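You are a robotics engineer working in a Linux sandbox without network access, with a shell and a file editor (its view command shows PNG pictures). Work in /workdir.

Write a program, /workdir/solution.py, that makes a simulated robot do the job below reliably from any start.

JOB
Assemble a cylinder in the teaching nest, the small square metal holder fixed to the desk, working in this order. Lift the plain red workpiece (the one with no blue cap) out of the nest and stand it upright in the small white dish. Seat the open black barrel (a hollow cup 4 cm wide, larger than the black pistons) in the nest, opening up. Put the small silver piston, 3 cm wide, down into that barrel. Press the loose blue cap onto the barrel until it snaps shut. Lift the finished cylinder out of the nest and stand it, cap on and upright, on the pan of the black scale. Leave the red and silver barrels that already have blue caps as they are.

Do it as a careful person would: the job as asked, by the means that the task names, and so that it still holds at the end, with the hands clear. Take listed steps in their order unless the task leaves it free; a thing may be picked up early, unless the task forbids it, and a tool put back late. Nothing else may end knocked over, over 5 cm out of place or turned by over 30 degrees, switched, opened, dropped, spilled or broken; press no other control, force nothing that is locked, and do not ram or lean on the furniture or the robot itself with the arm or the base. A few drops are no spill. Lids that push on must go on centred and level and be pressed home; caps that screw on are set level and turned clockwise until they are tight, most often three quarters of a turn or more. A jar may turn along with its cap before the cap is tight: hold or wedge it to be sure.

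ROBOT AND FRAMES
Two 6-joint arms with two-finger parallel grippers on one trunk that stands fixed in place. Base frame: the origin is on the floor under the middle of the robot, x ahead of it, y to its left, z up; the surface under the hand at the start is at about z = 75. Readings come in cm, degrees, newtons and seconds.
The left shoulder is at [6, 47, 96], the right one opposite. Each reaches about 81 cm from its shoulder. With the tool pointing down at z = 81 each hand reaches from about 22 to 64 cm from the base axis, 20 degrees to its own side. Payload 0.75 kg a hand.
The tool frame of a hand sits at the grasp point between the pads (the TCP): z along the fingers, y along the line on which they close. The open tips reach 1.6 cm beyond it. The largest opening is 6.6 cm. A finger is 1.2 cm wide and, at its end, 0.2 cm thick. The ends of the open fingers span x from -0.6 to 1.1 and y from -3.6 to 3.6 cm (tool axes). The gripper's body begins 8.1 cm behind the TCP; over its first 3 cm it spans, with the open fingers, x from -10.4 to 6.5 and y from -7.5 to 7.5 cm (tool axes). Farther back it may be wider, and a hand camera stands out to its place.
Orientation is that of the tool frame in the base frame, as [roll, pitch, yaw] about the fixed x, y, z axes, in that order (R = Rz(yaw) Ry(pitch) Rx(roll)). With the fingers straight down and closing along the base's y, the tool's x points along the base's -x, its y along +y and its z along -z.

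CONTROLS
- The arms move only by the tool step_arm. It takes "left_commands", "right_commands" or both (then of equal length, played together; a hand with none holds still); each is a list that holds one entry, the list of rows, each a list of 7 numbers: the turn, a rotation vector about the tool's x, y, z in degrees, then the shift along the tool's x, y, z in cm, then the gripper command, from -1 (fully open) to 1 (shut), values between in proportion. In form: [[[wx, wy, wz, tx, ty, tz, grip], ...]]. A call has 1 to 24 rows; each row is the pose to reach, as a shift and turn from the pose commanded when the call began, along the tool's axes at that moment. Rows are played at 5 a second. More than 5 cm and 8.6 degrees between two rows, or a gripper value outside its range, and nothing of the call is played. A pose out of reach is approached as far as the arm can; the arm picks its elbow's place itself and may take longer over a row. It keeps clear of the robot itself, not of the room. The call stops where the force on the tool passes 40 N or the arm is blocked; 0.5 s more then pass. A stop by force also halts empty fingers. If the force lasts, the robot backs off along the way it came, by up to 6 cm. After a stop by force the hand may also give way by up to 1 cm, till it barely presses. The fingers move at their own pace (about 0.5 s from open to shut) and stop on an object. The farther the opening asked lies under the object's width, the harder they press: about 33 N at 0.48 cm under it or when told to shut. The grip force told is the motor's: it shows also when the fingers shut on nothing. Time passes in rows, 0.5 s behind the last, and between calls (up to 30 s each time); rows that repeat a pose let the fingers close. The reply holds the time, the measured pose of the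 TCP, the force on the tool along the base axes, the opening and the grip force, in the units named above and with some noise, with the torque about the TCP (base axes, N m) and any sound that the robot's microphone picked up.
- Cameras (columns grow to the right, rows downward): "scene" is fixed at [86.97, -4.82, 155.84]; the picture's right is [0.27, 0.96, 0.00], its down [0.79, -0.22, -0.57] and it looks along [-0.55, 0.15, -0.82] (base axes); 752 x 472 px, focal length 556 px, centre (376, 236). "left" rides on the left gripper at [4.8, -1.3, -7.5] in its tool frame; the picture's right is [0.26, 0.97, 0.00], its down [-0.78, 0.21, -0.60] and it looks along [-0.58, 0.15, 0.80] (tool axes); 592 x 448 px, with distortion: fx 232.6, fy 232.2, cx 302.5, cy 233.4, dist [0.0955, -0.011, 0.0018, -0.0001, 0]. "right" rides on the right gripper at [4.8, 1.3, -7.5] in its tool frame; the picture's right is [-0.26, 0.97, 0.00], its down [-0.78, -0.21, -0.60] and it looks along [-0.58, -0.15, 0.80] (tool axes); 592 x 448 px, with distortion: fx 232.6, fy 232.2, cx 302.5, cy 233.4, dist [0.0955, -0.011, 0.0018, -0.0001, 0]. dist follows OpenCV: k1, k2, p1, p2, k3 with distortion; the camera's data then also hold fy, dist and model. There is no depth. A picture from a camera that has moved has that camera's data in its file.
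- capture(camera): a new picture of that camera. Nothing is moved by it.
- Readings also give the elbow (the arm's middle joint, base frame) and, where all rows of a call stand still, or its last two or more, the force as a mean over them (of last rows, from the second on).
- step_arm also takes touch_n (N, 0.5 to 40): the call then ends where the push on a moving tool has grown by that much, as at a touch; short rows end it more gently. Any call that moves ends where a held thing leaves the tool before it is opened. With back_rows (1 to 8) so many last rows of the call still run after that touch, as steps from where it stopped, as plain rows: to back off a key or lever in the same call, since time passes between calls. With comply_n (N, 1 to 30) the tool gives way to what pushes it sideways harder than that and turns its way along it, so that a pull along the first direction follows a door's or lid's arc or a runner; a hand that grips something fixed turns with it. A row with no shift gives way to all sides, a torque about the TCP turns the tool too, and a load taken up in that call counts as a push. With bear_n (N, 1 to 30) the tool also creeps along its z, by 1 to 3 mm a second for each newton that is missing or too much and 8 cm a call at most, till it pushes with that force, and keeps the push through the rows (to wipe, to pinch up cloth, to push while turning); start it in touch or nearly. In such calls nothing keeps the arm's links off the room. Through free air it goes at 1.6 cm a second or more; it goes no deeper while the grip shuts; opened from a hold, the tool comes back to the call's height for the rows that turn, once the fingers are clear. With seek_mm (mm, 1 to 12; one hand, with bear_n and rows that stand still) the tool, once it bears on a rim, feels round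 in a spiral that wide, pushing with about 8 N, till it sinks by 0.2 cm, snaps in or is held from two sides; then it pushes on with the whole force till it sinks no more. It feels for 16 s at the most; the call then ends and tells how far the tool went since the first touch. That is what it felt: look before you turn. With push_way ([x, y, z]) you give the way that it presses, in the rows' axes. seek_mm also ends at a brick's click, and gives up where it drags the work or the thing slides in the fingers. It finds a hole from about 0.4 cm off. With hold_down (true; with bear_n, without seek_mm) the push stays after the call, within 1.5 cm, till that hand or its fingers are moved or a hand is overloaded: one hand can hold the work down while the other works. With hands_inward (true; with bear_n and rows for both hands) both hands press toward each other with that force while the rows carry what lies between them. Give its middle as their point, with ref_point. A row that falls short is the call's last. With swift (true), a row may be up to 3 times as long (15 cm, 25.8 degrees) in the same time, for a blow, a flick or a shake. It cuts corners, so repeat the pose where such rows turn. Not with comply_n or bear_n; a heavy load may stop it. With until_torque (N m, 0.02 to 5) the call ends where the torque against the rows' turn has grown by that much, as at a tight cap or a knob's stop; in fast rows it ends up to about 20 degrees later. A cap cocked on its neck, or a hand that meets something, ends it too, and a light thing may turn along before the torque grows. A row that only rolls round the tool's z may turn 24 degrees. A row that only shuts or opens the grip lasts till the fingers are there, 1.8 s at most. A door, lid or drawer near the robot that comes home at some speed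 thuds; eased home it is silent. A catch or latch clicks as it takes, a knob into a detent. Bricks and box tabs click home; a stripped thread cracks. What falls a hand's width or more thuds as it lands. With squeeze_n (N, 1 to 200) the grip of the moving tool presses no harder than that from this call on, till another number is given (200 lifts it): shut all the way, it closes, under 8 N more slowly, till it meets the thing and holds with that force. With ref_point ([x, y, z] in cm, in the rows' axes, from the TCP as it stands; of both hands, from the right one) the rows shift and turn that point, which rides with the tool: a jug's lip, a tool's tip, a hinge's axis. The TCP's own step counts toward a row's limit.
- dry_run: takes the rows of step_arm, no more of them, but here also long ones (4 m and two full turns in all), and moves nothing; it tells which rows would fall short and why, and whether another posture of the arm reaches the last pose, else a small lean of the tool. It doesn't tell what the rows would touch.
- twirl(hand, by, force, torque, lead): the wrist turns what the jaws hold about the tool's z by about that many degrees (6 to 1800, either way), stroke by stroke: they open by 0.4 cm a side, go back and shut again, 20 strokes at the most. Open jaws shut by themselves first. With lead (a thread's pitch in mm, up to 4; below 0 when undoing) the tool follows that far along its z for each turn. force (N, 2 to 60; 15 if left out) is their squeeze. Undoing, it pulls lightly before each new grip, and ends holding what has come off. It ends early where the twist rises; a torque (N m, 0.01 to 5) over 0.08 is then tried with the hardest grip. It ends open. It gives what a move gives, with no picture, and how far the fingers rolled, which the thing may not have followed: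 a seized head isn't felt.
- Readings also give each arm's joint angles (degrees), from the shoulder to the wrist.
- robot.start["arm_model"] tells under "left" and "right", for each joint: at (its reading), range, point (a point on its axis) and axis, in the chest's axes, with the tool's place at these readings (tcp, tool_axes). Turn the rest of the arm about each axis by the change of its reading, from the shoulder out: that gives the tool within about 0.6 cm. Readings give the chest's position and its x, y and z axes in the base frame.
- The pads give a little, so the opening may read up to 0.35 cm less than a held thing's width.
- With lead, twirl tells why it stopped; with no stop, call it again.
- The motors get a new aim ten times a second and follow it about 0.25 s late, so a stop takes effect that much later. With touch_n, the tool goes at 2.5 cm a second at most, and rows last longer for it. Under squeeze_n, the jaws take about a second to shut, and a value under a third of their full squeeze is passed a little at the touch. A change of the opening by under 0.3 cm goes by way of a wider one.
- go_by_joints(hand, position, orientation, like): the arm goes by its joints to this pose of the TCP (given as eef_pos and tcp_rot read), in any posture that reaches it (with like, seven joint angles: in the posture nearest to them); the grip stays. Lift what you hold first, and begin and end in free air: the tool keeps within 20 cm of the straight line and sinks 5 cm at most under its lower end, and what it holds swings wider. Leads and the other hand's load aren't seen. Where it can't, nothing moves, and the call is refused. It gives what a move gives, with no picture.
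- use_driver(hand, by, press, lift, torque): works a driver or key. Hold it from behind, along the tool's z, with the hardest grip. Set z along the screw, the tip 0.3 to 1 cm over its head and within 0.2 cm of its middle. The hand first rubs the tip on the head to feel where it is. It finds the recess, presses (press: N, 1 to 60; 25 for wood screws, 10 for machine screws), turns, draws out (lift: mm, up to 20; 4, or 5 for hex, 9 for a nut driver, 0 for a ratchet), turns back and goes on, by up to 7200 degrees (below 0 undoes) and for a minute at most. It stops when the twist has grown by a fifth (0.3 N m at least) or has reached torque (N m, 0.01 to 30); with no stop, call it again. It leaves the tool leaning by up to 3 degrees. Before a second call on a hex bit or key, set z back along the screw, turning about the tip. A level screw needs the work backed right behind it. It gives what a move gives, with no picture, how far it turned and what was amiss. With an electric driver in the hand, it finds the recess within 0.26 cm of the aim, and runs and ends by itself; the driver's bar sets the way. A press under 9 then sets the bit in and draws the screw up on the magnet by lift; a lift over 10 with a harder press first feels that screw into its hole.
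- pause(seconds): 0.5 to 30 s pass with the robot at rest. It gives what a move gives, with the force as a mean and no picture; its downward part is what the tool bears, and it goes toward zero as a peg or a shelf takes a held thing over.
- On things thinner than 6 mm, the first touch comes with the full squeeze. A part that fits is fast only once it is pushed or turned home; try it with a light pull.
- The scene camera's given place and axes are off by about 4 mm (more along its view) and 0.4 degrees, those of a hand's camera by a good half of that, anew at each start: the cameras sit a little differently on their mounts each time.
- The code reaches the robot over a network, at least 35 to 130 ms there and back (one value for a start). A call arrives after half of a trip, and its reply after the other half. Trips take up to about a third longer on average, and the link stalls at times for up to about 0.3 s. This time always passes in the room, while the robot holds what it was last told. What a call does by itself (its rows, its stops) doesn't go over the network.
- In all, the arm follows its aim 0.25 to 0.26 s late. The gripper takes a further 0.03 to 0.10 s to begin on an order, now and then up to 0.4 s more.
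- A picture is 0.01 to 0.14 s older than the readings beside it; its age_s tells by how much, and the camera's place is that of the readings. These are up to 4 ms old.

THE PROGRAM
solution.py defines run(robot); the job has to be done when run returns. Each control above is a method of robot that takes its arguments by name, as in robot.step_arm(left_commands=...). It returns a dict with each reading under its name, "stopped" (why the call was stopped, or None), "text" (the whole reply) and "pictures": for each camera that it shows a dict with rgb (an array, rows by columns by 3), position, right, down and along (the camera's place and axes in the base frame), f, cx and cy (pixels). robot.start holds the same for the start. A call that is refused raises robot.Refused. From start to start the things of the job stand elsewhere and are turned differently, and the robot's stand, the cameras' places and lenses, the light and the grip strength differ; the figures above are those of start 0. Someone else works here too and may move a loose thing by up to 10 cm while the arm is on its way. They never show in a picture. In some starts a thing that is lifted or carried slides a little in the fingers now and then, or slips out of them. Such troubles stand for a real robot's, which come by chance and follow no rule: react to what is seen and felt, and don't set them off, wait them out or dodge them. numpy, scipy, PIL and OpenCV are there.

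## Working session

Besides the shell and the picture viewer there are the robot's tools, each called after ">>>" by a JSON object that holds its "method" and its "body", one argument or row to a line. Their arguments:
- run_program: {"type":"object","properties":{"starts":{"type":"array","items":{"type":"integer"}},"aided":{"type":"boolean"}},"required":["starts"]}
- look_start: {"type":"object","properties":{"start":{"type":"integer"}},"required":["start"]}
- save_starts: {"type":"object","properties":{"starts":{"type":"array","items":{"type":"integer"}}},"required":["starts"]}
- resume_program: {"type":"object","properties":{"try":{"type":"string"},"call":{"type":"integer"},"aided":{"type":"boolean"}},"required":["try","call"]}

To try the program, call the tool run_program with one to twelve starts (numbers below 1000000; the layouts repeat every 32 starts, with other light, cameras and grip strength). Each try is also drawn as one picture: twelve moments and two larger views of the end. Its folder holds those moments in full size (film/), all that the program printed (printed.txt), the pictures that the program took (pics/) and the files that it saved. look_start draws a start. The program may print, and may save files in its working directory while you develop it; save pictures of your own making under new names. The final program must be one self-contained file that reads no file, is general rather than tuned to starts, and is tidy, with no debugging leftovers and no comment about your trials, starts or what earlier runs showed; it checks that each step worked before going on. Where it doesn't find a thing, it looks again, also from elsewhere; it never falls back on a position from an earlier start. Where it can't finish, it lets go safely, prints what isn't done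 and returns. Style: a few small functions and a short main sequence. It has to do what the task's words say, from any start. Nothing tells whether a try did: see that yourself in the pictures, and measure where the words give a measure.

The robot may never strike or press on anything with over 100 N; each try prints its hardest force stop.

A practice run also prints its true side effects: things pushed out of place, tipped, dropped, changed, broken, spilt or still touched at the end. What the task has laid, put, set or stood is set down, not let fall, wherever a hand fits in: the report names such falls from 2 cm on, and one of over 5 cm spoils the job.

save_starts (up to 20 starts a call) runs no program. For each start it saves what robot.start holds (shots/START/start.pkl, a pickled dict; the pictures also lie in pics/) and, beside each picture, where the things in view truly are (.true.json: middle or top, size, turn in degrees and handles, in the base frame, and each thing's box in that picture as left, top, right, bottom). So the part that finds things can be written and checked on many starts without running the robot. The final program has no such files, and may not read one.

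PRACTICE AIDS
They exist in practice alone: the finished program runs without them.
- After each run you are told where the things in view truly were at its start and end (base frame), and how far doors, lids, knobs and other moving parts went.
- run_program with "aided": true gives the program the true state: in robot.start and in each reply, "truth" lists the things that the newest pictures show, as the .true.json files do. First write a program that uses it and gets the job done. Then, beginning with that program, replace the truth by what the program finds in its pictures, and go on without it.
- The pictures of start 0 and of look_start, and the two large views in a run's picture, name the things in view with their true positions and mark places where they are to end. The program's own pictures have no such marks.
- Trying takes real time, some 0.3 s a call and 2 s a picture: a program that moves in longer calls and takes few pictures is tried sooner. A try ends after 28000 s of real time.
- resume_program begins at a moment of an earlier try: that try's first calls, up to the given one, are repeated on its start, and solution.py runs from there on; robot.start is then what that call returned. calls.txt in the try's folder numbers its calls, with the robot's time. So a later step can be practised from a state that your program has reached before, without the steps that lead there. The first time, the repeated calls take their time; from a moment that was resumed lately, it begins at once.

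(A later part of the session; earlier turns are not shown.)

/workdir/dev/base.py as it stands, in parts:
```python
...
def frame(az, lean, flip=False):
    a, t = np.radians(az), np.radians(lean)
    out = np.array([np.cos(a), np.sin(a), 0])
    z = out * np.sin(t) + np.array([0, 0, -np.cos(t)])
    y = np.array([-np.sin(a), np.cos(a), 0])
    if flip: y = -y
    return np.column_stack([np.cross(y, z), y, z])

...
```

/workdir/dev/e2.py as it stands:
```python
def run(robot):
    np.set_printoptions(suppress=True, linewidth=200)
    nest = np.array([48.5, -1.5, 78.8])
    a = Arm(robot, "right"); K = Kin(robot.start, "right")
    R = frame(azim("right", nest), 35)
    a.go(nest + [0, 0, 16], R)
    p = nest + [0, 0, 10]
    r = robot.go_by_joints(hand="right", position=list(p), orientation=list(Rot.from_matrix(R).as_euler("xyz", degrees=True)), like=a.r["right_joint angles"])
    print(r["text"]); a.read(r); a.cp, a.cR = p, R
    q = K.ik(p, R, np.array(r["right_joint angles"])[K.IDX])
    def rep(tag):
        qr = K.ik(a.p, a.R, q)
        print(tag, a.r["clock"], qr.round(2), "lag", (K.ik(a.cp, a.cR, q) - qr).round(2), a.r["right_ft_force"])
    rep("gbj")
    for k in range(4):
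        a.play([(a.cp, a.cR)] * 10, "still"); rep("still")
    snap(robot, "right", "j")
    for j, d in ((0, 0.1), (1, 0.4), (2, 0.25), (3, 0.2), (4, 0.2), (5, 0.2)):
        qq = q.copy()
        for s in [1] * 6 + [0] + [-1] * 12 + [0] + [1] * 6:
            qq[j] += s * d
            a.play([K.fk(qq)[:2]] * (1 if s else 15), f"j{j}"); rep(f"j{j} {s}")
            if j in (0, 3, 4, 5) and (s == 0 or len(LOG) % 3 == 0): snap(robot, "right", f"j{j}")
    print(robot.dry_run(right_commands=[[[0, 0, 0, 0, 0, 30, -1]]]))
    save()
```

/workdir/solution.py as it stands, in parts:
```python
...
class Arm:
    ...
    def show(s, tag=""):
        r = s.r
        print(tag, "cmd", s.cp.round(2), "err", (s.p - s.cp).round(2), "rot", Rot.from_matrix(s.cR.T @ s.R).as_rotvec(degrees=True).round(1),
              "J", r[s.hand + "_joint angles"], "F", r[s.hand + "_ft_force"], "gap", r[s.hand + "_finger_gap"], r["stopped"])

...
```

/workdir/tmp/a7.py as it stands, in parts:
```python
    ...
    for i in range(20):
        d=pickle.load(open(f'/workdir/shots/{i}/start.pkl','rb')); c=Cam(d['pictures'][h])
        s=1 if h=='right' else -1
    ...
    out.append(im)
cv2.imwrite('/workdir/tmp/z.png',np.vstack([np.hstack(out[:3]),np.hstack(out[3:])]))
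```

```bash
cd /workdir && cat > dev/c1_geom.py <<'E'
"""Assemble a cylinder in the teaching nest and stand it on the scale.

Things are found in the scene picture and then measured from close by with the camera of the
hand that works on them, so that the errors of the arm's readings cancel. Units: cm, degrees.
"""
from dataclasses import dataclass, field
from functools import cached_property

import cv2
import numpy as np
from scipy.spatial.transform import Rotation

UP = np.array([0.0, 0.0, 1.0])
DESK = 75.0
OPEN = 6.6                               # widest gap of the fingers
PINCH = np.array([0.3, 0.0, 1.1])        # middle of the fingertips' pads, tool frame


class Trouble(Exception):
    """A step did not work."""


# ---------------------------------------------------------------- geometry

def unit(v):
    return v / np.linalg.norm(v, axis=-1, keepdims=True)


def turn(rotvec):
    return Rotation.from_rotvec(rotvec, degrees=True).as_matrix()


def rotvec(R):
    return Rotation.from_matrix(R).as_rotvec(degrees=True)


def swing(a, b):
    """The smallest turn that takes direction a to direction b."""
    return Rotation.align_vectors([b], [a])[0].as_matrix()


def angle(a, b):
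    return np.degrees(np.arccos(np.clip(unit(a) @ unit(b), -1, 1)))


def grid(*axes):
    return np.stack(np.meshgrid(*axes, indexing="ij"), -1)


@dataclass
class Pose:
    p: np.ndarray
    R: np.ndarray = field(default_factory=lambda: np.eye(3))

    def __matmul__(self, other):
        if isinstance(other, Pose):
            return Pose(self @ other.p, self.R @ other.R)
        return np.asarray(other) @ self.R.T + self.p

    def __add__(self, shift):
        return Pose(self.p + shift, self.R)

    @property
    def inv(self):
        return Pose(-self.p @ self.R, self.R.T)

    @property
    def axis(self):
        return self.R[:, 2]


def leaning(heading, lean):
    """Tool axes with the fingers closing level and leaning from straight down toward heading."""
    return turn([0, 0, heading]) @ turn([0, 180 - lean, 0])


def in_fingers(points, gap, margin):
    """Which points (tool frame) lie in the two wedge-shaped fingers."""
    x, y, back = points[..., 0], np.abs(points[..., 1]) - gap / 2, 1.6 - points[..., 2]
    return ((back > -margin) & (back < 6.5) & (y > -margin) & (y < 0.28 + 0.45 * back + margin)
            & (x > -0.16 - 0.33 * back - margin) & (x < 0.8 + 0.25 * back + margin))
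E
cat > dev/c2_arm.py <<'E'


# ---------------------------------------------------------------- arms

class Arm:
    """One arm, moved by its joints so that the friction of each can be made up for."""

    JOINTS = [0, 1, 3, 4, 5, 6]

    def __init__(self, robot, name):
        self.robot, self.name = robot, name
        start, model = robot.start, robot.start["arm_model"][name]
        chest = Pose(np.array(start["chest position"]), np.array(start["chest axes"]).T)
        self.zero = np.array(model["at"])[self.JOINTS]
        self.limits = np.array(model["range"])[self.JOINTS].T
        self.points = chest @ np.array(model["point"])[self.JOINTS]
        self.axes = unit(np.array(model["axis"])[self.JOINTS] @ chest.R.T)
        self.home = Pose(chest @ model["tcp"], turn(rotvec(chest.R @ np.array(model["tool_axes"]).T)))
        self.shoulder = self.points[1]
        # How far each joint's command must lead it to turn it forward and backward.
        self.lead = np.array([[0.15, -0.3, 0.2, 0.2, 0.15, 0.25], [-0.15, -2.7, -0.6, -0.2, -0.5, -0.2]])
        self.opening = OPEN
        self.read(start)
        self.command = None
        self.mount = self.pose.inv @ camera_pose(start["pictures"][name])
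        self.mount_error = None
        self.backdrop = 0

    def forward(self, q):
        """Tool pose and Jacobian at joint angles q."""
        link, points, axes = Pose(np.zeros(3)), [], []
        for point, axis, R in zip(self.points, self.axes, turn(self.axes * (q - self.zero)[:, None])):
            points.append(link @ point)
            axes.append(link.R @ axis)
            link = link @ Pose(point - R @ point, R)
        tool = link @ self.home
        return tool, np.c_[np.radians(np.cross(axes, tool.p - points)), axes].T

    def inverse(self, pose, q):
        """Joint angles near q that reach the pose."""
        q = np.array(q, float)
        for _ in range(60):
            at, jacobian = self.forward(q)
            miss = np.r_[pose.p - at.p, rotvec(pose.R @ at.R.T)]
            if np.abs(miss).max() < 1e-3:
                return q
            step = np.linalg.solve(jacobian.T @ jacobian + 1e-5 * np.eye(6), jacobian.T @ miss)
            q += step * min(1, 10 / np.abs(step).max())
        raise Trouble(f"the {self.name} arm does not reach {pose.p.round(1)}")

    def read(self, reply):
        self.reply = reply
        self.gap = reply[f"{self.name}_finger_gap"]
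        self.pose = Pose(np.array(reply[f"{self.name}_eef_pos"]),
                         Rotation.from_euler("xyz", reply[f"{self.name}_tcp_rot"], degrees=True).as_matrix())
        self.q = self.inverse(self.pose, np.array(reply[f"{self.name}_joint angles"])[self.JOINTS])

    def anchor(self):
        """Command the arm to where it stands, so that the commanded pose is known."""
        pose = self.pose
        self.read(self.robot.go_by_joints(
            hand=self.name, position=pose.p.tolist(), like=self.reply[f"{self.name}_joint angles"],
            orientation=Rotation.from_matrix(pose.R).as_euler("xyz", degrees=True).tolist()))
        self.command = pose

    def play(self, path, **options):
        """Command the joint angles of path, one a row."""
        if self.command is None:
            self.anchor()
        poses = [self.command]
        for q in path:
            poses += between(poses[-1], self.forward(q)[0], 4.5, 8.0)
        for first in range(1, len(poses), 24):
            steps = [self.command.inv @ pose for pose in poses[first:first + 24]]
            rows = [[*rotvec(s.R).tolist(), *s.p.tolist(), 1 - 2 * self.opening / OPEN] for s in steps]
            self.read(self.robot.step_arm(**{f"{self.name}_commands": [rows]}, **options))
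            if self.reply["stopped"]:
                self.command = None
                raise Trouble(f"the {self.name} arm was stopped: {self.reply['stopped']}")
            self.command = self.command @ steps[-1]

    def move(self, *poses, pace=2.0, learn=True):
        """Go through the poses on straight lines, at pace cm a row, and come to rest."""
        path, last = [self.q], self.pose
        for pose in poses:
            for step in between(last, pose, pace, 6.0):
                q = self.inverse(step, path[-1])
                path += list(np.linspace(path[-1], q, 2 + int(np.abs(q - path[-1])[:3].max() / (2 * pace)))[1:])
            last = pose
        path = np.array(path)
        way = np.tanh(np.diff(path, axis=0) / 0.03)
        middle, half = self.lead.mean(0), (self.lead[0] - self.lead[1]) / 2
        rows = path[1:] + middle + half * way
        self.play([path[0] + middle + half * way[0], *rows, rows[-1], rows[-1], rows[-1], path[-1] + middle])
        if learn:
            miss = np.clip(path[-1] - self.q, -0.5, 0.5)
            self.lead += 0.6 * miss * np.array([way[-1] > 0.7, way[-1] < -0.7])
            self.lead[0] = np.maximum(self.lead[0], self.lead[1] + 0.1)

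    def settle(self, pose, within=0.1, tries=6):
        """Move to the pose and correct till the readings are that near it."""
        for _ in range(tries):
            self.move(pose, pace=1.0)
            if np.linalg.norm(self.pose @ PINCH - pose @ PINCH) < within:
                return

    def grip(self, opening):
        self.opening = opening
        self.play([self.q + self.lead.mean(0)] * 4)

    def look(self):
        """A picture of the hand's camera; it also renews the tool's pose."""
        picture = self.robot.capture(camera=self.name)["pictures"][self.name]
        self.pose = camera_pose(picture) @ self.mount.inv
        self.q = self.inverse(self.pose, self.q)
        if self.gap > OPEN - 0.1:
            self.backdrop = np.maximum(self.backdrop, picture["rgb"])
        view = View(picture, self.pose, self.gap)
        if self.mount_error is not None:
            view.pose = view.pose + self.pose.R @ self.mount_error
        return view


def between(a, b, length, degrees):
    """Poses on the way from a to b, at most that far apart; the last is b."""
    spin = rotvec(b.R @ a.R.T)
    count = int(max(np.linalg.norm(b.p - a.p) / length, np.linalg.norm(spin) / degrees)) + 1
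    return [Pose(a.p + (b.p - a.p) * k / count, turn(spin * k / count) @ a.R) for k in range(1, count + 1)]
E
cat > dev/c3_view.py <<'E'


# ---------------------------------------------------------------- pictures

def camera_pose(picture):
    return Pose(np.array(picture["position"], float),
                turn(rotvec(np.column_stack([picture[k] for k in ("right", "down", "along")]))))


def sample(image, pixels):
    """The image's values at an array of pixel positions."""
    flat = np.clip(pixels, -1e4, 1e4).astype(np.float32).reshape(-1, pixels.shape[-2], 2)
    values = cv2.remap(image, flat, None, cv2.INTER_CUBIC, borderMode=cv2.BORDER_REPLICATE)
    return values.reshape(pixels.shape[:-1] + image.shape[2:])


class View:
    """A picture with its camera's model and, for a hand's camera, what stands in front of it."""

    def __init__(self, picture, tool=None, gap=OPEN):
        self.picture, self.pose, self.tool, self.gap = picture, camera_pose(picture), tool, gap
        rgb = picture["rgb"].astype(np.float32)
        grey = rgb.min(2)
        low, high = np.percentile(grey, [85, 97])
        self.rgb = rgb / rgb[(grey >= low) & (grey <= high)].mean(0)      # the desk is white
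        self.blockers = []

    def project(self, points):
        c, q = self.picture, self.pose.inv @ points
        x, y = np.moveaxis(np.clip(q[..., :2] / np.maximum(q[..., 2:], 0.01), -2, 2), -1, 0)
        k1, k2, p1, p2, k3 = c.get("dist", np.zeros(5))
        r2 = x * x + y * y
        gain = 1 + r2 * (k1 + r2 * (k2 + r2 * k3))
        return np.stack([(x * gain + 2 * p1 * x * y + p2 * (r2 + 2 * x * x)) * c["f"] + c["cx"],
                         (y * gain + p1 * (r2 + 2 * y * y) + 2 * p2 * x * y) * c.get("fy", c["f"]) + c["cy"]], -1)

    def shows(self, points, margin=0.12):
        """Which points lie in the picture and not behind the fingers or what they hold."""
        pixels = self.project(points)
        shown = ((pixels > 3) & (pixels < np.array(self.rgb.shape[1::-1]) - 4)).all(-1)
        if self.tool is not None:
            rays = points - self.pose.p
            reach = np.linalg.norm(rays, axis=-1, keepdims=True)
            depths = np.minimum(np.arange(3.0, 13.0, 0.15), reach - 2 * margin)
            along = self.pose.p + (rays / reach)[..., None, :] * depths[..., None]
            shown &= ~in_fingers(self.tool.inv @ along, self.gap, margin).any(-1)
            for part, pose in self.blockers:
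                shown &= ~part.contains(pose.inv @ along, margin).any(-1)
        return shown

    def edges(self, points, tangents, reach):
        """For each point of an outline, the nearby edge: its pixel, normal and contrast."""
        pixels = self.project(points)
        along = unit(self.project(points + 0.01 * tangents) - pixels + 1e-9)
        normals = along[:, ::-1] * [1, -1]
        offsets = np.arange(-reach - 1.25, reach + 1.3, 0.25)
        line = pixels[:, None] + offsets[:, None] * normals[:, None]
        profile = sum(sample(self.rgb, line + side * along[:, None]) for side in (-1, 0, 1)) / 3
        level = (profile[:, 6:] + profile[:, :-6]).mean(2) / 2
        step = np.linalg.norm(profile[:, 6:] - profile[:, :-6], axis=2)
        offsets, rows = offsets[3:-3], np.arange(len(step))
        peak = (step[:, 2:-2] >= step[:, 1:-3]) & (step[:, 2:-2] >= step[:, 3:-1])
        best = np.argmax(peak * step[:, 2:-2] * (1 - 0.6 * (offsets[2:-2] / reach) ** 2), 1) + 2
        left, top, right = (step[rows, best + k] for k in (-2, 0, 2))
        shift = offsets[best] + np.clip((right - left) / np.maximum(4 * (2 * top - left - right), 1e-6), -0.25, 0.25)
        return pixels + shift[:, None] * normals, normals, peak.any(1) * top / (0.3 + level[rows, best])


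def fit(view, outline, pose, shift=3.0, tilt=6.0, reaches=(5, 3.5, 2.5, 1.5, 1.5)):
    """Fit an outline to the picture's edges, starting from pose, which is good to about shift
    and tilt. Returns the pose and the share of the outline that lies on an edge."""
    guess, doubt = pose, np.r_[np.broadcast_to(shift, 3), np.broadcast_to(tilt, 3)]
    for reach in reaches:
        local, tangents = outline(pose.inv @ view.pose.p)
        shown = view.shows(pose @ local)
        if shown.sum() < 0.25 * len(local):
            return pose, 0.0
        local, tangents = local[shown], tangents[shown]
        found, normals, contrast = view.edges(pose @ local, tangents @ pose.R.T, reach)
        trust = np.clip((contrast - 0.04) / 0.15, 0, 1)

        def misses(p):
            return ((view.project(p @ local) - found) * normals).sum(1)

        def nudged(d):
            return Pose(pose.p + d[:3], turn(d[3:]) @ pose.R)

        for _ in range(4):
            miss = misses(pose)
            slope = np.array([(misses(nudged(d)) - miss) / 0.01 for d in 0.01 * np.eye(6)]).T
            weight = trust / (1 + (miss / (0.25 * reach)) ** 2) / (0.6 * reach) ** 2
            drift = np.r_[pose.p - guess.p, rotvec(pose.R @ guess.R.T)]
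            pose = nudged(-np.linalg.solve(slope.T @ (slope * weight[:, None]) + np.diag(doubt ** -2.0),
                                           slope.T @ (weight * miss) + drift / doubt ** 2))
    return pose, np.mean((trust > 0.1) & (np.abs(misses(pose)) < 0.7))


def lines(*corners, spacing=0.15):
    """Points and tangents along the straight lines from corner to corner."""
    points, tangents = [], []
    for a, b in zip(np.array(corners[:-1], float), np.array(corners[1:], float)):
        count = max(2, round(np.linalg.norm(b - a) / spacing))
        points.append(a + (b - a) * np.linspace(0, 1, count + 2)[1:-1, None])
        tangents.append(np.tile(unit(b - a), (count, 1)))
    return np.vstack(points), np.vstack(tangents)


def joined(pieces):
    return tuple(np.vstack(column) for column in zip(*pieces))


def finger_outline(_):
    """The outline of the open fingertips, tool frame."""
    return joined(piece for side in ([1, 1, 1], [1, -1, 1]) for piece in (
        lines(*np.array([[-1.08, 3.555, -0.9], [-0.16, 3.3, 1.6], [0.8, 3.3, 1.6]]) * side, spacing=0.1),
        lines(*np.array([[0.8, 3.576, 1.6], [1.19, 4.472, -0.4]]) * side, spacing=0.1)))


def calibrate(arm):
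    """Find from the open fingertips how far the hand's camera sits off its given place."""
    view = arm.look()
    plain = View({**view.picture, "rgb": arm.backdrop})
    points, tangents = finger_outline(None)
    outward = unit(plain.project(arm.pose @ (points + 0.01 * tangents)) - plain.project(arm.pose @ points))
    outward = 2 * outward[:, ::-1] * [1, -1] * np.sign(points[:, 1:2])
    shifts = grid(*[np.arange(-0.8, 0.81, 0.08)] * 3).reshape(-1, 1, 3)
    pixels, light = plain.project(arm.pose @ (points + shifts)), np.log(plain.rgb.max(2) + 0.1)
    score = np.abs(np.clip(sample(light, pixels + outward) - sample(light, pixels - outward), -0.7, 0.7).mean(1))
    guess = Pose(arm.pose @ shifts[np.argmax(score), 0], arm.pose.R)
    tool, share = fit(plain, finger_outline, guess, 0.5, 0.05, (3, 2, 1.5))
    if share > 0.7:
        arm.mount_error = -(arm.pose.inv @ tool.p)
    return share


# ---------------------------------------------------------------- the parts

@dataclass
class Part:
    """A round part. Its pose is that of the middle of its underside, z along its axis."""
    name: str
    colour: str
    bodies: list        # stacked cylinders: radius, from, to
    rims: list          # circles that show as edges: radius, height, arc from and to (0 far, 180 near)
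    face: tuple         # radius and height of its large upper face
    width: float        # where it is gripped
    pinch: float        # height at which it is gripped

    @property
    def height(self):
        return self.bodies[-1][2]

    def contains(self, points, margin):
        radius, z = np.hypot(points[..., 0], points[..., 1]), points[..., 2]
        return np.any([(radius < r + margin) & (z > low - margin) & (z < high + margin)
                       for r, low, high in self.bodies], 0)

    def outline(self, eye):
        """The edges that show from the point eye."""
        far, distance, pieces = np.arctan2(-eye[1], -eye[0]), np.hypot(eye[0], eye[1]), []
        for radius, z, first, last in self.rims:
            arc = np.radians(np.arange(first + 2, last, 5 / np.sqrt(radius)))
            a = far + np.r_[arc, -arc]
            pieces.append((np.c_[radius * np.cos(a), radius * np.sin(a), z + 0 * a], np.c_[-np.sin(a), np.cos(a), 0 * a]))
        for radius, low, high in self.bodies:
            for side in (-1, 1) if high - low > 0.7 and distance > 2 * radius else ():
                a = far + side * np.arccos(-radius / distance)
                x, y = radius * np.cos(a), radius * np.sin(a)
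                pieces.append(lines([x, y, low], [x, y, high - 0.1]))
        return joined(pieces)


WORKPIECE = Part("red workpiece", "red", [(2.0, 0, 2.5)],
                 [(1.98, 2.48, 0, 100), (2.0, 0, 110, 180), (1.27, 2.5, 0, 180)], (2.0, 2.5), 4.0, 1.9)
BARREL = Part("black barrel", "black", [(2.0, 0, 2.5)],
              [(2.0, 2.5, 0, 180), (1.5, 2.5, 0, 180), (2.0, 0, 110, 180)], (2.0, 2.5), 4.0, 1.9)
PISTON = Part("silver piston", "silver", [(1.47, 0, 0.45), (0.32, 0.45, 2.0)],
              [(1.47, 0.45, 10, 180), (0.32, 2.0, 0, 180)], (1.47, 0.45), 0.64, 1.6)
CAP = Part("loose blue cap", "blue", [(1.48, 0, 0.3), (1.97, 0.3, 1.1)],
           [(1.97, 1.1, 0, 180), (0.42, 1.1, 0, 180), (1.97, 0.3, 110, 180)], (1.97, 1.1), 3.95, 1.15)


def colour_map(rgb, colour):
    """How much each pixel has that colour, from 0 to 1."""
    r, g, b = np.moveaxis(rgb, -1, 0)
    most, least = rgb.max(-1), rgb.min(-1)
    value = {"red": lambda: ((r - np.maximum(g, b)) / (r + 0.1) - 0.2) / 0.2,
             "blue": lambda: ((b - r) / (b + 0.1) - 0.2) / 0.15,
             "yellow": lambda: ((np.minimum(r, g) - b) / (r + 0.1) - 0.2) / 0.2,
             "black": lambda: np.minimum((0.5 - most) / 0.2, (0.16 - most + least) / 0.06),
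             "silver": lambda: np.minimum((least - 0.25) / 0.15, (0.3 - (most - least) / (most + 0.1)) / 0.12)}
    return np.clip(value[colour](), 0, 1)


CELL = 0.125


def plan_view(view, z, middle, reach):
    """The picture as seen from above, on the level z: its points and their colours."""
    steps = np.arange(-reach, reach, CELL)
    points = grid(middle[0] + steps, middle[1] + steps, [z])[:, :, 0]
    return points, sample(view.rgb, view.project(points))


def outline_match(rgb, points, tangents):
    """For each place in a plan view, how well a flat outline around it lies on edges."""
    smooth = cv2.GaussianBlur(rgb, (0, 0), 0.8)
    dx, dy = np.gradient(smooth, axis=(0, 1))
    xx, yy, xy = (dx * dx).sum(2), (dy * dy).sum(2), (dx * dy).sum(2)
    size = xx + yy + (0.04 * (0.3 + smooth.mean(2))) ** 2
    half = int(np.abs(points[:, :2]).max() / CELL) + 2
    cells = tuple((np.round(points[:, :2] / CELL).astype(int) + half).T)
    tx, ty, score = tangents[:, 0], tangents[:, 1], 0
    for edges, weights in (((xx - yy) / size, ty * ty - tx * tx), (2 * xy / size, -2 * tx * ty)):
        kernel = np.zeros((2 * half + 1,) * 2, np.float32)
        np.add.at(kernel, cells, weights / len(points))
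        score = score + cv2.filter2D(edges, -1, kernel)
    return score


def ring_mean(image, inner, outer):
    steps = np.arange(-int(outer / CELL), int(outer / CELL) + 1) * CELL
    radius = np.linalg.norm(grid(steps, steps), axis=-1)
    kernel = ((radius >= inner) & (radius <= outer)).astype(np.float32)
    return cv2.filter2D(image, -1, kernel / kernel.sum())


def peaks(score, count):
    """Cells of the highest separate maxima."""
    tops = np.argwhere(score == cv2.dilate(score, np.ones((15, 15))))
    return [tuple(cell) for cell in tops[np.argsort(-score[tuple(tops.T)])[:count]]]


def spot(view, part, levels, middle, reach, count=4):
    """Places where the part may stand upright on one of the levels: (score, pose), best first."""
    radius, height = part.face
    a, places = np.linspace(0, 2 * np.pi, 120, endpoint=False), []
    ring = radius * np.c_[np.cos(a), np.sin(a)], np.c_[-np.sin(a), np.cos(a)]
    for level in levels:
        points, rgb = plan_view(view, level + height, middle, reach)
        score = ring_mean(colour_map(rgb, part.colour), 0, radius - 0.15) * outline_match(rgb, *ring)
        places += [(score[cell], Pose(points[cell] - height * UP)) for cell in peaks(score, 2 * count)]
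    places = [place for place in places if view.shows(place[1].p + height * UP, -0.1)]
    return sorted(places, key=lambda place: -place[0])[:count]
E
cat > dev/hook.py <<'E'


# ---------------- dev hooks
import pickle as _pk, time as _t
LOG = []
class Spy:
    def __init__(s, robot):
        s._r = robot; s.start = robot.start; s.Refused = robot.Refused; s.truth = robot.start.get("truth")
        LOG.append(dict(call="start", kw={}, r=dict(robot.start)))
    def __getattr__(s, name):
        f = getattr(s._r, name)
        def g(**kw):
            r = f(**kw)
            if "truth" in r: s.truth = r["truth"]
            LOG.append(dict(call=name, kw=kw, r=dict(r)))
            return r
        return g
    def true(s, name, key="centre"):
        return [t for t in s.truth if t["name"] == name and key in t]
def note(*a):
    NOTES.write(f"[{len(LOG) - 1}] " + " ".join(str(np.round(x, 2)) if isinstance(x, (np.ndarray, float, np.floating)) else str(x) for x in a) + "\n"); NOTES.flush()
def dev(main):
    def run(robot):
        global NOTES
        NOTES = open("notes.txt", "w")
        np.set_printoptions(suppress=True, linewidth=200)
        try: main(Spy(robot))
        finally: _pk.dump(LOG, open("log.pkl", "wb"))
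    return run
E
cat > dev/load.py <<'E'
import glob, pickle, json, sys
for _f in sorted(glob.glob('/workdir/dev/c[0-9]_*.py')): exec(compile(open(_f).read(), _f, 'exec'))
np.set_printoptions(suppress=True, linewidth=200)
def start(i): return pickle.load(open(f'/workdir/shots/{i}/start.pkl', 'rb'))
def truth(i):
    out = {}
    for c in ['scene', 'left', 'right']:
        for t in json.load(open(f'/workdir/shots/{i}/pics/000_{c}.true.json'))['things']:
            out[t['name'] + ('' if 'centre' in t else ' top')] = t
    return out
def log(run): return pickle.load(open(glob.glob(f'/workdir/runs/{run}*/log.pkl')[0], 'rb'))
def draw(view, items, box=None, k=3, gamma=0.8, size=70, text=None):
    """items: list of (outline, pose)"""
    pts = [view.project((pose @ o(pose.inv @ view.pose.p)[0])[view.shows(pose @ o(pose.inv @ view.pose.p)[0])]) for o, pose in items]
    c = view.project(items[0][1].p + items[0][1].axis) if box is None else np.array(box)
    x, y = (c - size).astype(int)
    im = cv2.copyMakeBorder(view.picture['rgb'], 400, 400, 400, 400, 0)[y + 400:y + 400 + 2 * size, x + 400:x + 400 + 2 * size, ::-1]
    im = cv2.resize((255 * (im / 255) ** gamma).astype('uint8'), None, fx=k, fy=k, interpolation=cv2.INTER_CUBIC)
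    for P, col in zip(pts, [(0, 255, 0), (255, 0, 255), (0, 255, 255)] * 3):
        for q in P: cv2.circle(im, tuple((((q - [x, y] + .5) * k - .5) * 16).round().astype(int)), 12, col, -1, cv2.LINE_AA, 4)
    if text: cv2.putText(im, text, (3, 16), 0, 0.55, (0, 0, 255), 2)
    return im
def sheet(ims, cols, path='/workdir/tmp/z.png'):
    ims = list(ims) + [np.zeros_like(ims[0])] * (-len(ims) % cols)
    cv2.imwrite(path, np.vstack([np.hstack(ims[k:k + cols]) for k in range(0, len(ims), cols)]))
E
cat > tmp/a9.py <<'E'
exec(open('/workdir/dev/load.py').read())
import time
L=log('002'); ims=[]
want={'over':[(PISTON,75.4)],'dz9':[(WORKPIECE,78.8),(PISTON,75.4)],'dz6':[(WORKPIECE,78.8)],'piston':[(PISTON,75.4)],'cap':[(CAP,75)],'barrelhi':[(BARREL,75),(CAP,75),(PISTON,75.4)],'barrel':[(BARREL,75),(CAP,75),(PISTON,75.4)]}
for l in L:
    if 'cp' in l: r=l['r']
    if l.get('cam')=='right' and l['tag'] in want:
        tool=Pose(np.array(r['right_eef_pos']),Rotation.from_euler('xyz',r['right_tcp_rot'],degrees=True).as_matrix())
        v=View(l['r']['pictures']['right'],tool)
        for part,z in want[l['tag']]:
            t=time.time(); c=spot(v,part,[z-.8,z,z+.8],tool.p,14); t1=time.time()
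            pose,sh=fit(v,part.outline,c[0][1])
            print(l['tag'],part.name,[round(float(s),2) for s,_ in c],c[0][1].p.round(1),'->',pose.p.round(2),np.degrees(pose.axis[:2]).round(1),round(sh,2),round(t1-t,2),round(time.time()-t1,2))
            ims.append(draw(v,[(part.outline,pose)]))
sheet(ims,4)
E
python3 tmp/a9.py
```

```text
over silver piston [0.89, 0.88, 0.88, 0.39] [59.4 -3.4 75.4] -> [59.91 -3.43 74.79] [-2.4 -1.4] 0.87 0.07 0.02
dz9 red workpiece [0.85, 0.7, 0.4, 0.4] [48.6 -1.1 78. ] -> [48.34 -1.24 78.54] [-0.6 -1.6] 0.87 0.1 0.03
dz9 silver piston [0.81, 0.81, 0.78, 0.34] [59.2 -3.6 75.4] -> [59.96 -3.45 74.73] [-3.9 -1.7] 0.74 0.08 0.03
dz6 red workpiece [0.79, 0.7, 0.41, 0.31] [48.8 -0.9 78. ] -> [48.35 -1.24 78.52] [0.7 0.2] 0.8 0.1 0.03
piston silver piston [0.93, 0.89, 0.81, 0.42] [59.6 -3.3 75.4] -> [59.75 -3.17 75.  ] [-0.6 -0.8] 0.76 0.07 0.03
cap loose blue cap [0.93, 0.86, 0.86, 0.0] [ 64.7 -18.8  75. ] -> [ 64.9  -18.76  74.81] [-0.5  0.3] 0.66 0.09 0.03
barrelhi black barrel [0.76, 0.72, 0.63, 0.33] [ 57.2 -17.1  74.2] -> [ 56.71 -17.32  74.74] [-0.8 -0.9] 0.92 0.09 0.03
barrelhi loose blue cap [0.93, 0.93, 0.85, 0.0] [ 65.4 -18.8  74.2] -> [ 64.82 -18.97  74.79] [1.  0.3] 0.84 0.09 0.03
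barrelhi silver piston [0.54, 0.31, 0.29, 0.28] [59.2 -4.4 76.2] -> [60.08 -3.05 75.13] [-1.2 -3.3] 0.72 0.08 0.03
barrel black barrel [0.82, 0.82, 0.57, 0.34] [ 57.  -17.2  74.2] -> [ 56.7  -17.28  74.72] [-0.3 -0.7] 0.9 0.11 0.04
barrel loose blue cap [0.93, 0.93, 0.81, 0.0] [ 64.5 -18.9  75. ] -> [ 64.85 -18.9   74.74] [ 0.1 -0.2] 0.85 0.1 0.03
barrel silver piston [0.57, 0.32, 0.3, 0.3] [59.2 -4.3 76.2] -> [60.08 -2.9  75.11] [-2.8 -4.2] 0.78 0.07 0.03
```

View /workdir/tmp/z.png

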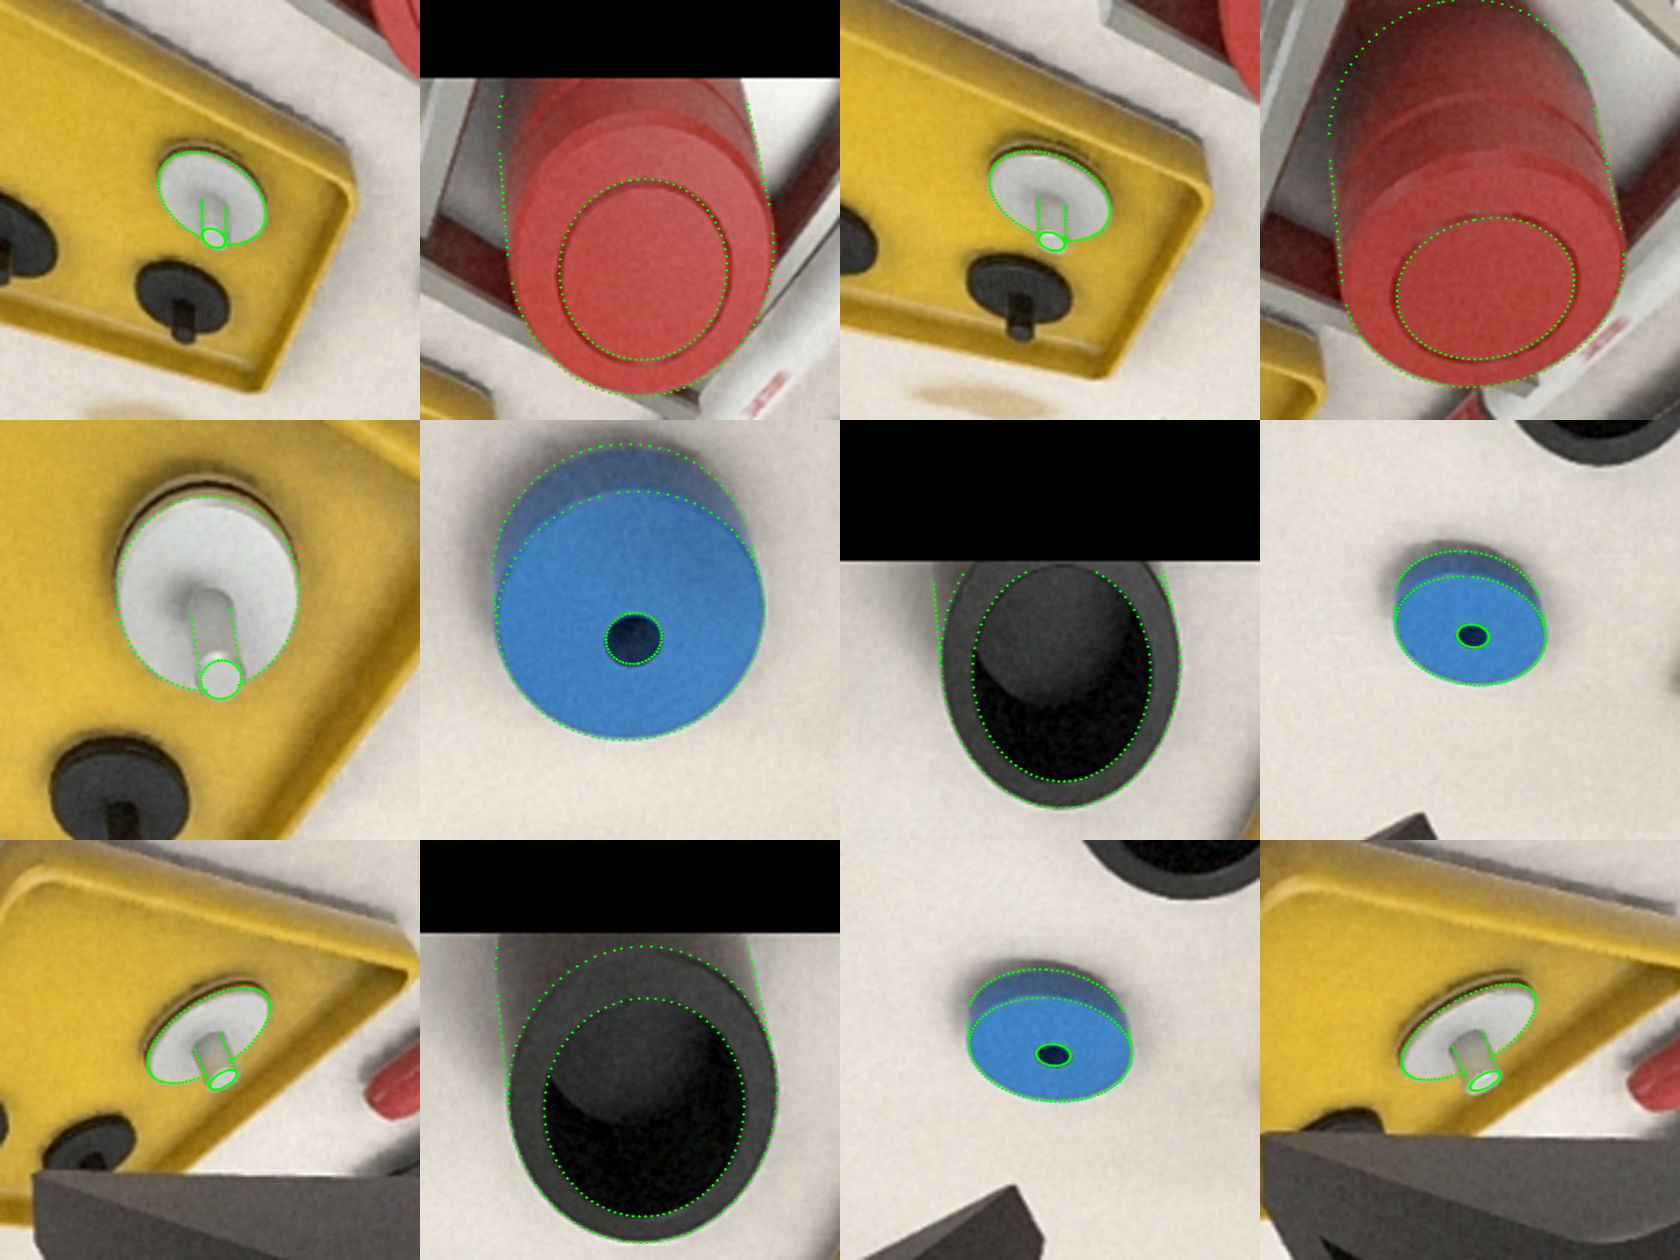

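```bash
cd /workdir && cat > dev/x_common.py <<'E'

def heading_of(arm, p):
    d = p - arm.shoulder
    return np.degrees(np.arctan2(d[1], d[0]))

def grasp_pose(part, pose, heading, lean):
    R = swing(UP, pose.axis) @ leaning(heading, lean)
    return Pose(pose.p + part.pinch * pose.axis - R @ PINCH, R)

def travel(arm, pose, z=88):
    a = arm.pose + UP * max(0, z - arm.pose.p[2]); b = pose + UP * max(0, z - pose.p[2])
    arm.move(a, b, pose)

def measure(view, part, guess, reach=3.0):
    c = spot(view, part, guess.p[2] + np.array([-0.8, 0, 0.8]), guess.p, reach + 2.5)
    return fit(view, part.outline, c[0][1])

def pick(arm, part, p, lean, heading=None):
    heading = heading_of(arm, p) if heading is None else heading
    pose = Pose(np.array(p, float))
    arm.opening = OPEN
    travel(arm, grasp_pose(part, pose, heading, lean) + 5.5 * UP)
    if arm.mount_error is None:
        note("cal", calibrate(arm), arm.mount_error)
    pose, share = measure(arm.look(), part, pose)
    note(part.name, pose.p, np.degrees(pose.axis[:2]), share)
    arm.opening = min(OPEN, part.width + 1.6)
    for h in (3.0, 1.2, 0):
        goal = grasp_pose(part, pose, heading, lean) + h * pose.axis
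        arm.settle(goal, 0.3 if h else 0.08)
        new, share = fit(arm.look(), part.outline, pose, 0.5, 3.0)
        note(" h", h, "miss", arm.pose @ PINCH - goal @ PINCH, new.p, np.degrees(new.axis[:2]), share, arm.lead.ravel())
        if h: pose = new
    held = arm.pose.inv @ pose
    arm.grip(0)
    note("gap", arm.gap, arm.reply[arm.name + "_gripper_force"])
    v = arm.look()
    arm.move(arm.pose + 4 * UP, pace=1.0)
    v = arm.look()
    new, share = fit(v, part.outline, arm.pose @ held, 0.3, 4.0)
    note("held", held.p, (arm.pose.inv @ new).p, held.axis, (arm.pose.inv @ new).axis, share, arm.robot.true({"red": "red workpiece", "black": "black cylinder barrel", "silver": "silver piston", "blue": "blue barrel cap"}[part.colour]))
    return arm.pose.inv @ new, pose.axis

def tool_for(held, p, axis, heading):
    lean = angle(-held.axis, UP)
    R = swing(UP, axis) @ leaning(heading, lean)
    R = swing(R @ held.axis, axis) @ R
    return Pose(p - R @ held.p, R)

def put(arm, part, held, p, axis=UP, heading=None):
    heading = heading_of(arm, p) if heading is None else heading
    goal = tool_for(held, np.array(p, float), axis, heading)
    travel(arm, goal + 5 * UP); arm.look()
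    arm.settle(goal + 2.5 * UP, 0.2); arm.look()
    arm.settle(goal + 0.8 * UP, 0.15); arm.look()
    arm.move(goal + -0.6 * UP, pace=0.5, learn=False)
    note("put", arm.pose.p - goal.p, arm.reply[arm.name + "_ft_force"])
    arm.look()
    arm.grip(part.width + 1.2)
    arm.move(arm.pose + 4.5 * UP, pace=1.0); v = arm.look()
    return v
E
cat > dev/e3.py <<'E'
def main(robot):
    arm = Arm(robot, "right")
    nest = np.array(robot.true("teaching nest on the desk", "top")[0]["top"])
    dish = np.array(robot.true("white weighing dish", "top")[0]["top"])
    foot = lambda n: np.array([*robot.true(n)[0]["centre"][:2], robot.true(n)[0]["foot_top_z"][0]])
    wp, barrel, piston = foot("red workpiece"), foot("black cylinder barrel"), foot("silver piston")
    arm.look()
    held, axis = pick(arm, WORKPIECE, wp, 22)
    put(arm, WORKPIECE, held, dish)
    note(robot.true("red workpiece"))
    held, axis = pick(arm, BARREL, barrel, 22)
    v = put(arm, BARREL, held, nest + [-.1, .2, 0])
    note(robot.true("black cylinder barrel"))
    held, axis = pick(arm, PISTON, piston, 36)
    goal = tool_for(held, nest + 2.5 * UP, UP, heading_of(arm, nest))
    travel(arm, goal + 3 * UP)
    v = arm.look()
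run = dev(main)
E
cat > dev/build.sh <<'E'
#!/bin/bash
cd /workdir; cat dev/c[0-9]_*.py dev/hook.py "$@" > solution.py; python3 -m py_compile solution.py
E
chmod +x dev/build.sh; dev/build.sh dev/x_common.py dev/e3.py
```

```text
(no output)
```

>>> {"method": "run_program", "body": {
  "starts": [5],
  "aided": true
}}

```text
start 5: the program crashed; ended at 92 s after 62 calls; force stops 0; side effects: none; picture: runs/004_start5/film.png
truly, at the start (base frame, cm): red workpiece middle [48.5, -1.5, 80.0], turned -90.0 degrees; white weighing dish top [32.9, 2.2, 75.2], turned -94.0 degrees; black cylinder barrel middle [56.8, -17.6, 76.2], turned -97.0 degrees; teaching nest on the desk top [48.5, -1.5, 78.8], turned -90.0 degrees; silver piston middle [59.7, -3.5, 76.4], turned -90.0 degrees; black cylinder barrel top [56.8, -17.6, 75.3], turned -97.0 degrees; parts scale pan top [58.8, 18.0, 76.8], turned -90.0 degrees; blue barrel cap middle [50.0, -19.0, 77.8], turned -90.0 degrees; red cylinder barrel middle [50.0, -19.0, 76.2], turned -90.0 degrees; blue barrel cap middle [50.0, -11.0, 77.8], turned -90.0 degrees; white weighing dish middle [32.9, 2.2, 75.6], turned -94.0 degrees; parts scale tare button middle [48.4, 12.5, 76.9], slid to -0.0 (shut 0.0, open 0.2); grey workpiece pallet middle [54.5, -35.0, 75.6], turned -90.0 degrees; silver cylinder barrel middle [50.0, -11.0, 76.2], turned -90.0 degrees; marker pen middle [54.0, 5.0, 75.9], turned -2.0 degrees; parts scale middle [57.0, 18.0, 75.9], turned -90.0 degrees
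truly, at the end (base frame, cm): red workpiece middle [33.0, 2.3, 76.6], turned -75.0 degrees; white weighing dish top [33.0, 2.4, 75.2], turned -94.0 degrees; black cylinder barrel middle [48.4, -1.3, 80.0], turned -78.0 degrees; teaching nest on the desk top [48.5, -1.5, 78.8], turned -90.0 degrees; silver piston middle [59.7, -3.5, 76.4], turned -90.0 degrees; black cylinder barrel top [48.4, -1.3, 79.1], turned -78.0 degrees; parts scale pan top [58.8, 18.0, 76.8], turned -90.0 degrees; yellow piston tray middle [62.0, -6.0, 75.8], turned -90.0 degrees; blue barrel cap middle [50.0, -11.0, 77.8], turned -90.0 degrees; silver cylinder barrel middle [50.0, -11.0, 76.2], turned -90.0 degrees; black piston middle [64.3, -3.5, 76.4], turned -90.0 degrees; black piston middle [64.3, -8.5, 76.4], turned -90.0 degrees; marker pen middle [54.0, 5.0, 75.9], turned -2.0 degrees; blue barrel cap middle [50.0, -19.0, 77.8], turned -90.0 degrees; red cylinder barrel middle [50.0, -19.0, 76.2], turned -90.0 degrees; blue barrel cap middle [65.0, -19.0, 75.5], turned -90.0 degrees
truly, parts that move: parts scale tare button slides from 0 (shut) to 2 (open) mm: -0 at the start, -0 to -0 on the way, -0 at the end
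Traceback (most recent call last):
  File "solution.py", line 480, in run
    try: main(Spy(robot))
         ~~~~^^^^^^^^^^^^
  File "solution.py", line 557, in main
    held, axis = pick(arm, PISTON, piston, 36)
                 ~~~~^^^^^^^^^^^^^^^^^^^^^^^^^
  File "solution.py", line 512, in pick
    arm.settle(goal, 0.3 if h else 0.08)
    ~~~~~~~~~~^^^^^^^^^^^^^^^^^^^^^^^^^^
  File "solution.py", line 184, in settle
    self.move(pose, pace=1.0)
    ~~~~~~~~~^^^^^^^^^^^^^^^^
  File "solution.py", line 175, in move
    self.play([path[0] + middle + half * way[0], *rows, rows[-1], rows[-1], rows[-1], path[-1] + middle])
    ~~~~~~~~~^^^^^^^^^^^^^^^^^^^^^^^^^^^^^^^^^^^^^^^^^^^^^^^^^^^^^^^^^^^^^^^^^^^^^^^^^^^^^^^^^^^^^^^^^^^^
  File "solution.py", line 156, in play
    rows = [[*rotvec(s.R).tolist(), *s.p.tolist(), 1 - 2 * self.opening / OPEN] for s in steps]
              ~~~~~~^^^^^
  File "solution.py", line 34, in rotvec
    return Rotation.from_matrix(R).as_rotvec(degrees=True)
           ~~~~~~~~~~~~~~~~~~~~^^^
  File "scipy/spatial/transform/_rotation.pyx", line 1143, in scipy.spatial.transform._rotation.Rotation.from_matrix
ValueError: Non-positive determinant (left-handed or null coordinate frame) in rotation matrix 0: [[ 0.00000375 -0.00000926  0.00001082]
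 [-0.00000926  0.00002287 -0.00002672]
 [ 0.00001082 -0.00002672  0.00003123]].
```

```bash
cd /workdir && cut -c1-330 runs/004*/notes.txt
```

```text
[4] cal 1.0 [-0.11 -0.04 -0.16]
[5] red workpiece [48.56 -1.32 78.59] [0.37 0.04] 0.88
[7]  h 3.0 miss [ 0.1  -0.   -0.07] [48.53 -1.33 78.67] [0.26 0.23] 0.83 [ 0.16 -0.45 -0.1   0.36  0.15  0.07 -0.15 -2.7  -0.45 -0.2  -0.41 -0.2 ]
[9]  h 1.2 miss [-0.02  0.2   0.2 ] [48.51 -1.34 78.7 ] [0.47 0.53] 0.84 [ 0.11 -0.41  0.    0.36  0.15  0.   -0.15 -2.7  -0.45 -0.21 -0.4  -0.2 ]
[16]  h 0 miss [-0.    0.1   0.25] [48.51 -1.37 78.72] [0.34 0.57] 0.81 [ 0.11  0.24  0.27  0.2   0.08  0.1  -0.17 -2.7  -0.38 -0.15 -0.43 -0.2 ]
[17] gap 3.85 32.9
[20] held [ 1.18 -0.08  3.06] [ 1.15 -0.04  3.06] [-0.38  0.   -0.93] [-0.37  0.01 -0.93] 0.92 [{'name': 'red workpiece', 'centre': [48.3, -1.6, 83.5], 'size': [4.0, 4.0, 2.5], 'yaw': -90.0, 'tilt': 1, 'foot_top_z': [82.2, 84.8]}]
[29] put [0.13 0.24 0.08] [0.3, 0.9, 1.9]
[33] [{'name': 'red workpiece', 'centre': [33.0, 2.3, 76.6], 'size': [4.0, 4.0, 2.5], 'yaw': -75.0, 'tilt': 0, 'foot_top_z': [75.4, 77.9]}]
[36] black barrel [ 56.79 -17.47  74.72] [8.48 2.82] 0.64
[38]  h 3.0 miss [-0.13 -0.06 -0.1 ] [ 56.78 -17.55  74.73] [9.64 4.01] 0.69 [ 0.14 -0.23 -0.15  0.22  0.34  0.23 -0.23 -2.75 -0.96 -0.12 -0.17 -0.1 ]
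[40]  h 1.2 miss [-0.09  0.11  0.  ] [ 56.75 -17.54  74.83] [9.34 3.71] 0.64 [ 0.12 -0.13 -0.15  0.22  0.47  0.33 -0.23 -2.75 -1.13 -0.27 -0.17 -0.1 ]
[43]  h 0 miss [-0.01  0.02 -0.05] [ 56.74 -17.53  74.88] [8.11 3.19] 0.66 [ 0.12 -0.27 -0.19  0.27  0.56  0.1  -0.23 -2.75 -1.16 -0.22 -0.1  -0.03]
[44] gap 3.89 32.8
[47] held [ 1.   -0.02  2.81] [ 0.99 -0.06  2.76] [-0.38 -0.   -0.93] [-0.35 -0.   -0.94] 0.61 [{'name': 'black cylinder barrel', 'centre': [56.8, -17.7, 80.2], 'size': [4.0, 4.0, 2.5], 'yaw': -97.0, 'tilt': 0, 'foot_top_z': [79.0, 81.5]}]
[54] put [0.13 0.13 0.09] [-4.7, -6.3, 1.3]
[58] [{'name': 'black cylinder barrel', 'centre': [48.3, -1.4, 80.0], 'size': [4.0, 4.0, 2.5], 'yaw': -78.0, 'tilt': 0, 'foot_top_z': [78.8, 81.3]}]
[60] silver piston [60.03 -3.32 75.18] [-1.81 -1.06] 0.74
```

```bash
cd /workdir && python3 - <<'E'
s=open('dev/c2_arm.py').read()
s=s.replace("""            steps = [self.command.inv @ pose for pose in poses[first:first + 24]]
""","""            steps = [poses[first - 1].inv @ pose for pose in poses[first:first + 24]]
""").replace("""            self.command = self.command @ steps[-1]
""","""        self.command = poses[-1]
""")
open('dev/c2_arm.py','w').write(s)
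E
cat >> dev/load.py <<'E'
def views(L, name, err=None):
    """index -> View of hand camera, tool pose from the camera pose"""
    class Rb: start = L[0]['r']
    arm = Arm(Rb, name); out = {}; gap = OPEN
    for i, l in enumerate(L):
        gap = l['r'].get(name + '_finger_gap', gap)
        if l['call'] == 'capture' and l['kw']['camera'] == name:
            pic = l['r']['pictures'][name]
            v = View(pic, camera_pose(pic) @ arm.mount.inv, gap); v.truth = l['r'].get('truth')
            if err is not None: v.pose = v.pose + v.tool.R @ np.array(err)
            out[i] = v
    return out
E
cat > tmp/a10.py <<'E'
exec(open('/workdir/dev/load.py').read())
L=log('004'); V=views(L,'right',[-.11,-.04,-.16]); print(list(V))
ims=[cv2.resize(V[i].picture['rgb'][:300,100:500,::-1],None,fx=1.1,fy=1.1) for i in (5,16,20,24,26,30,33,36,40,47,51,58)if i in V]
sheet(ims,4)
E
python3 tmp/a10.py
```

```text
[1, 4, 5, 7, 9, 16, 18, 20, 22, 25, 28, 30, 33, 36, 38, 40, 43, 45, 47, 49, 51, 53, 55, 58, 60]
```

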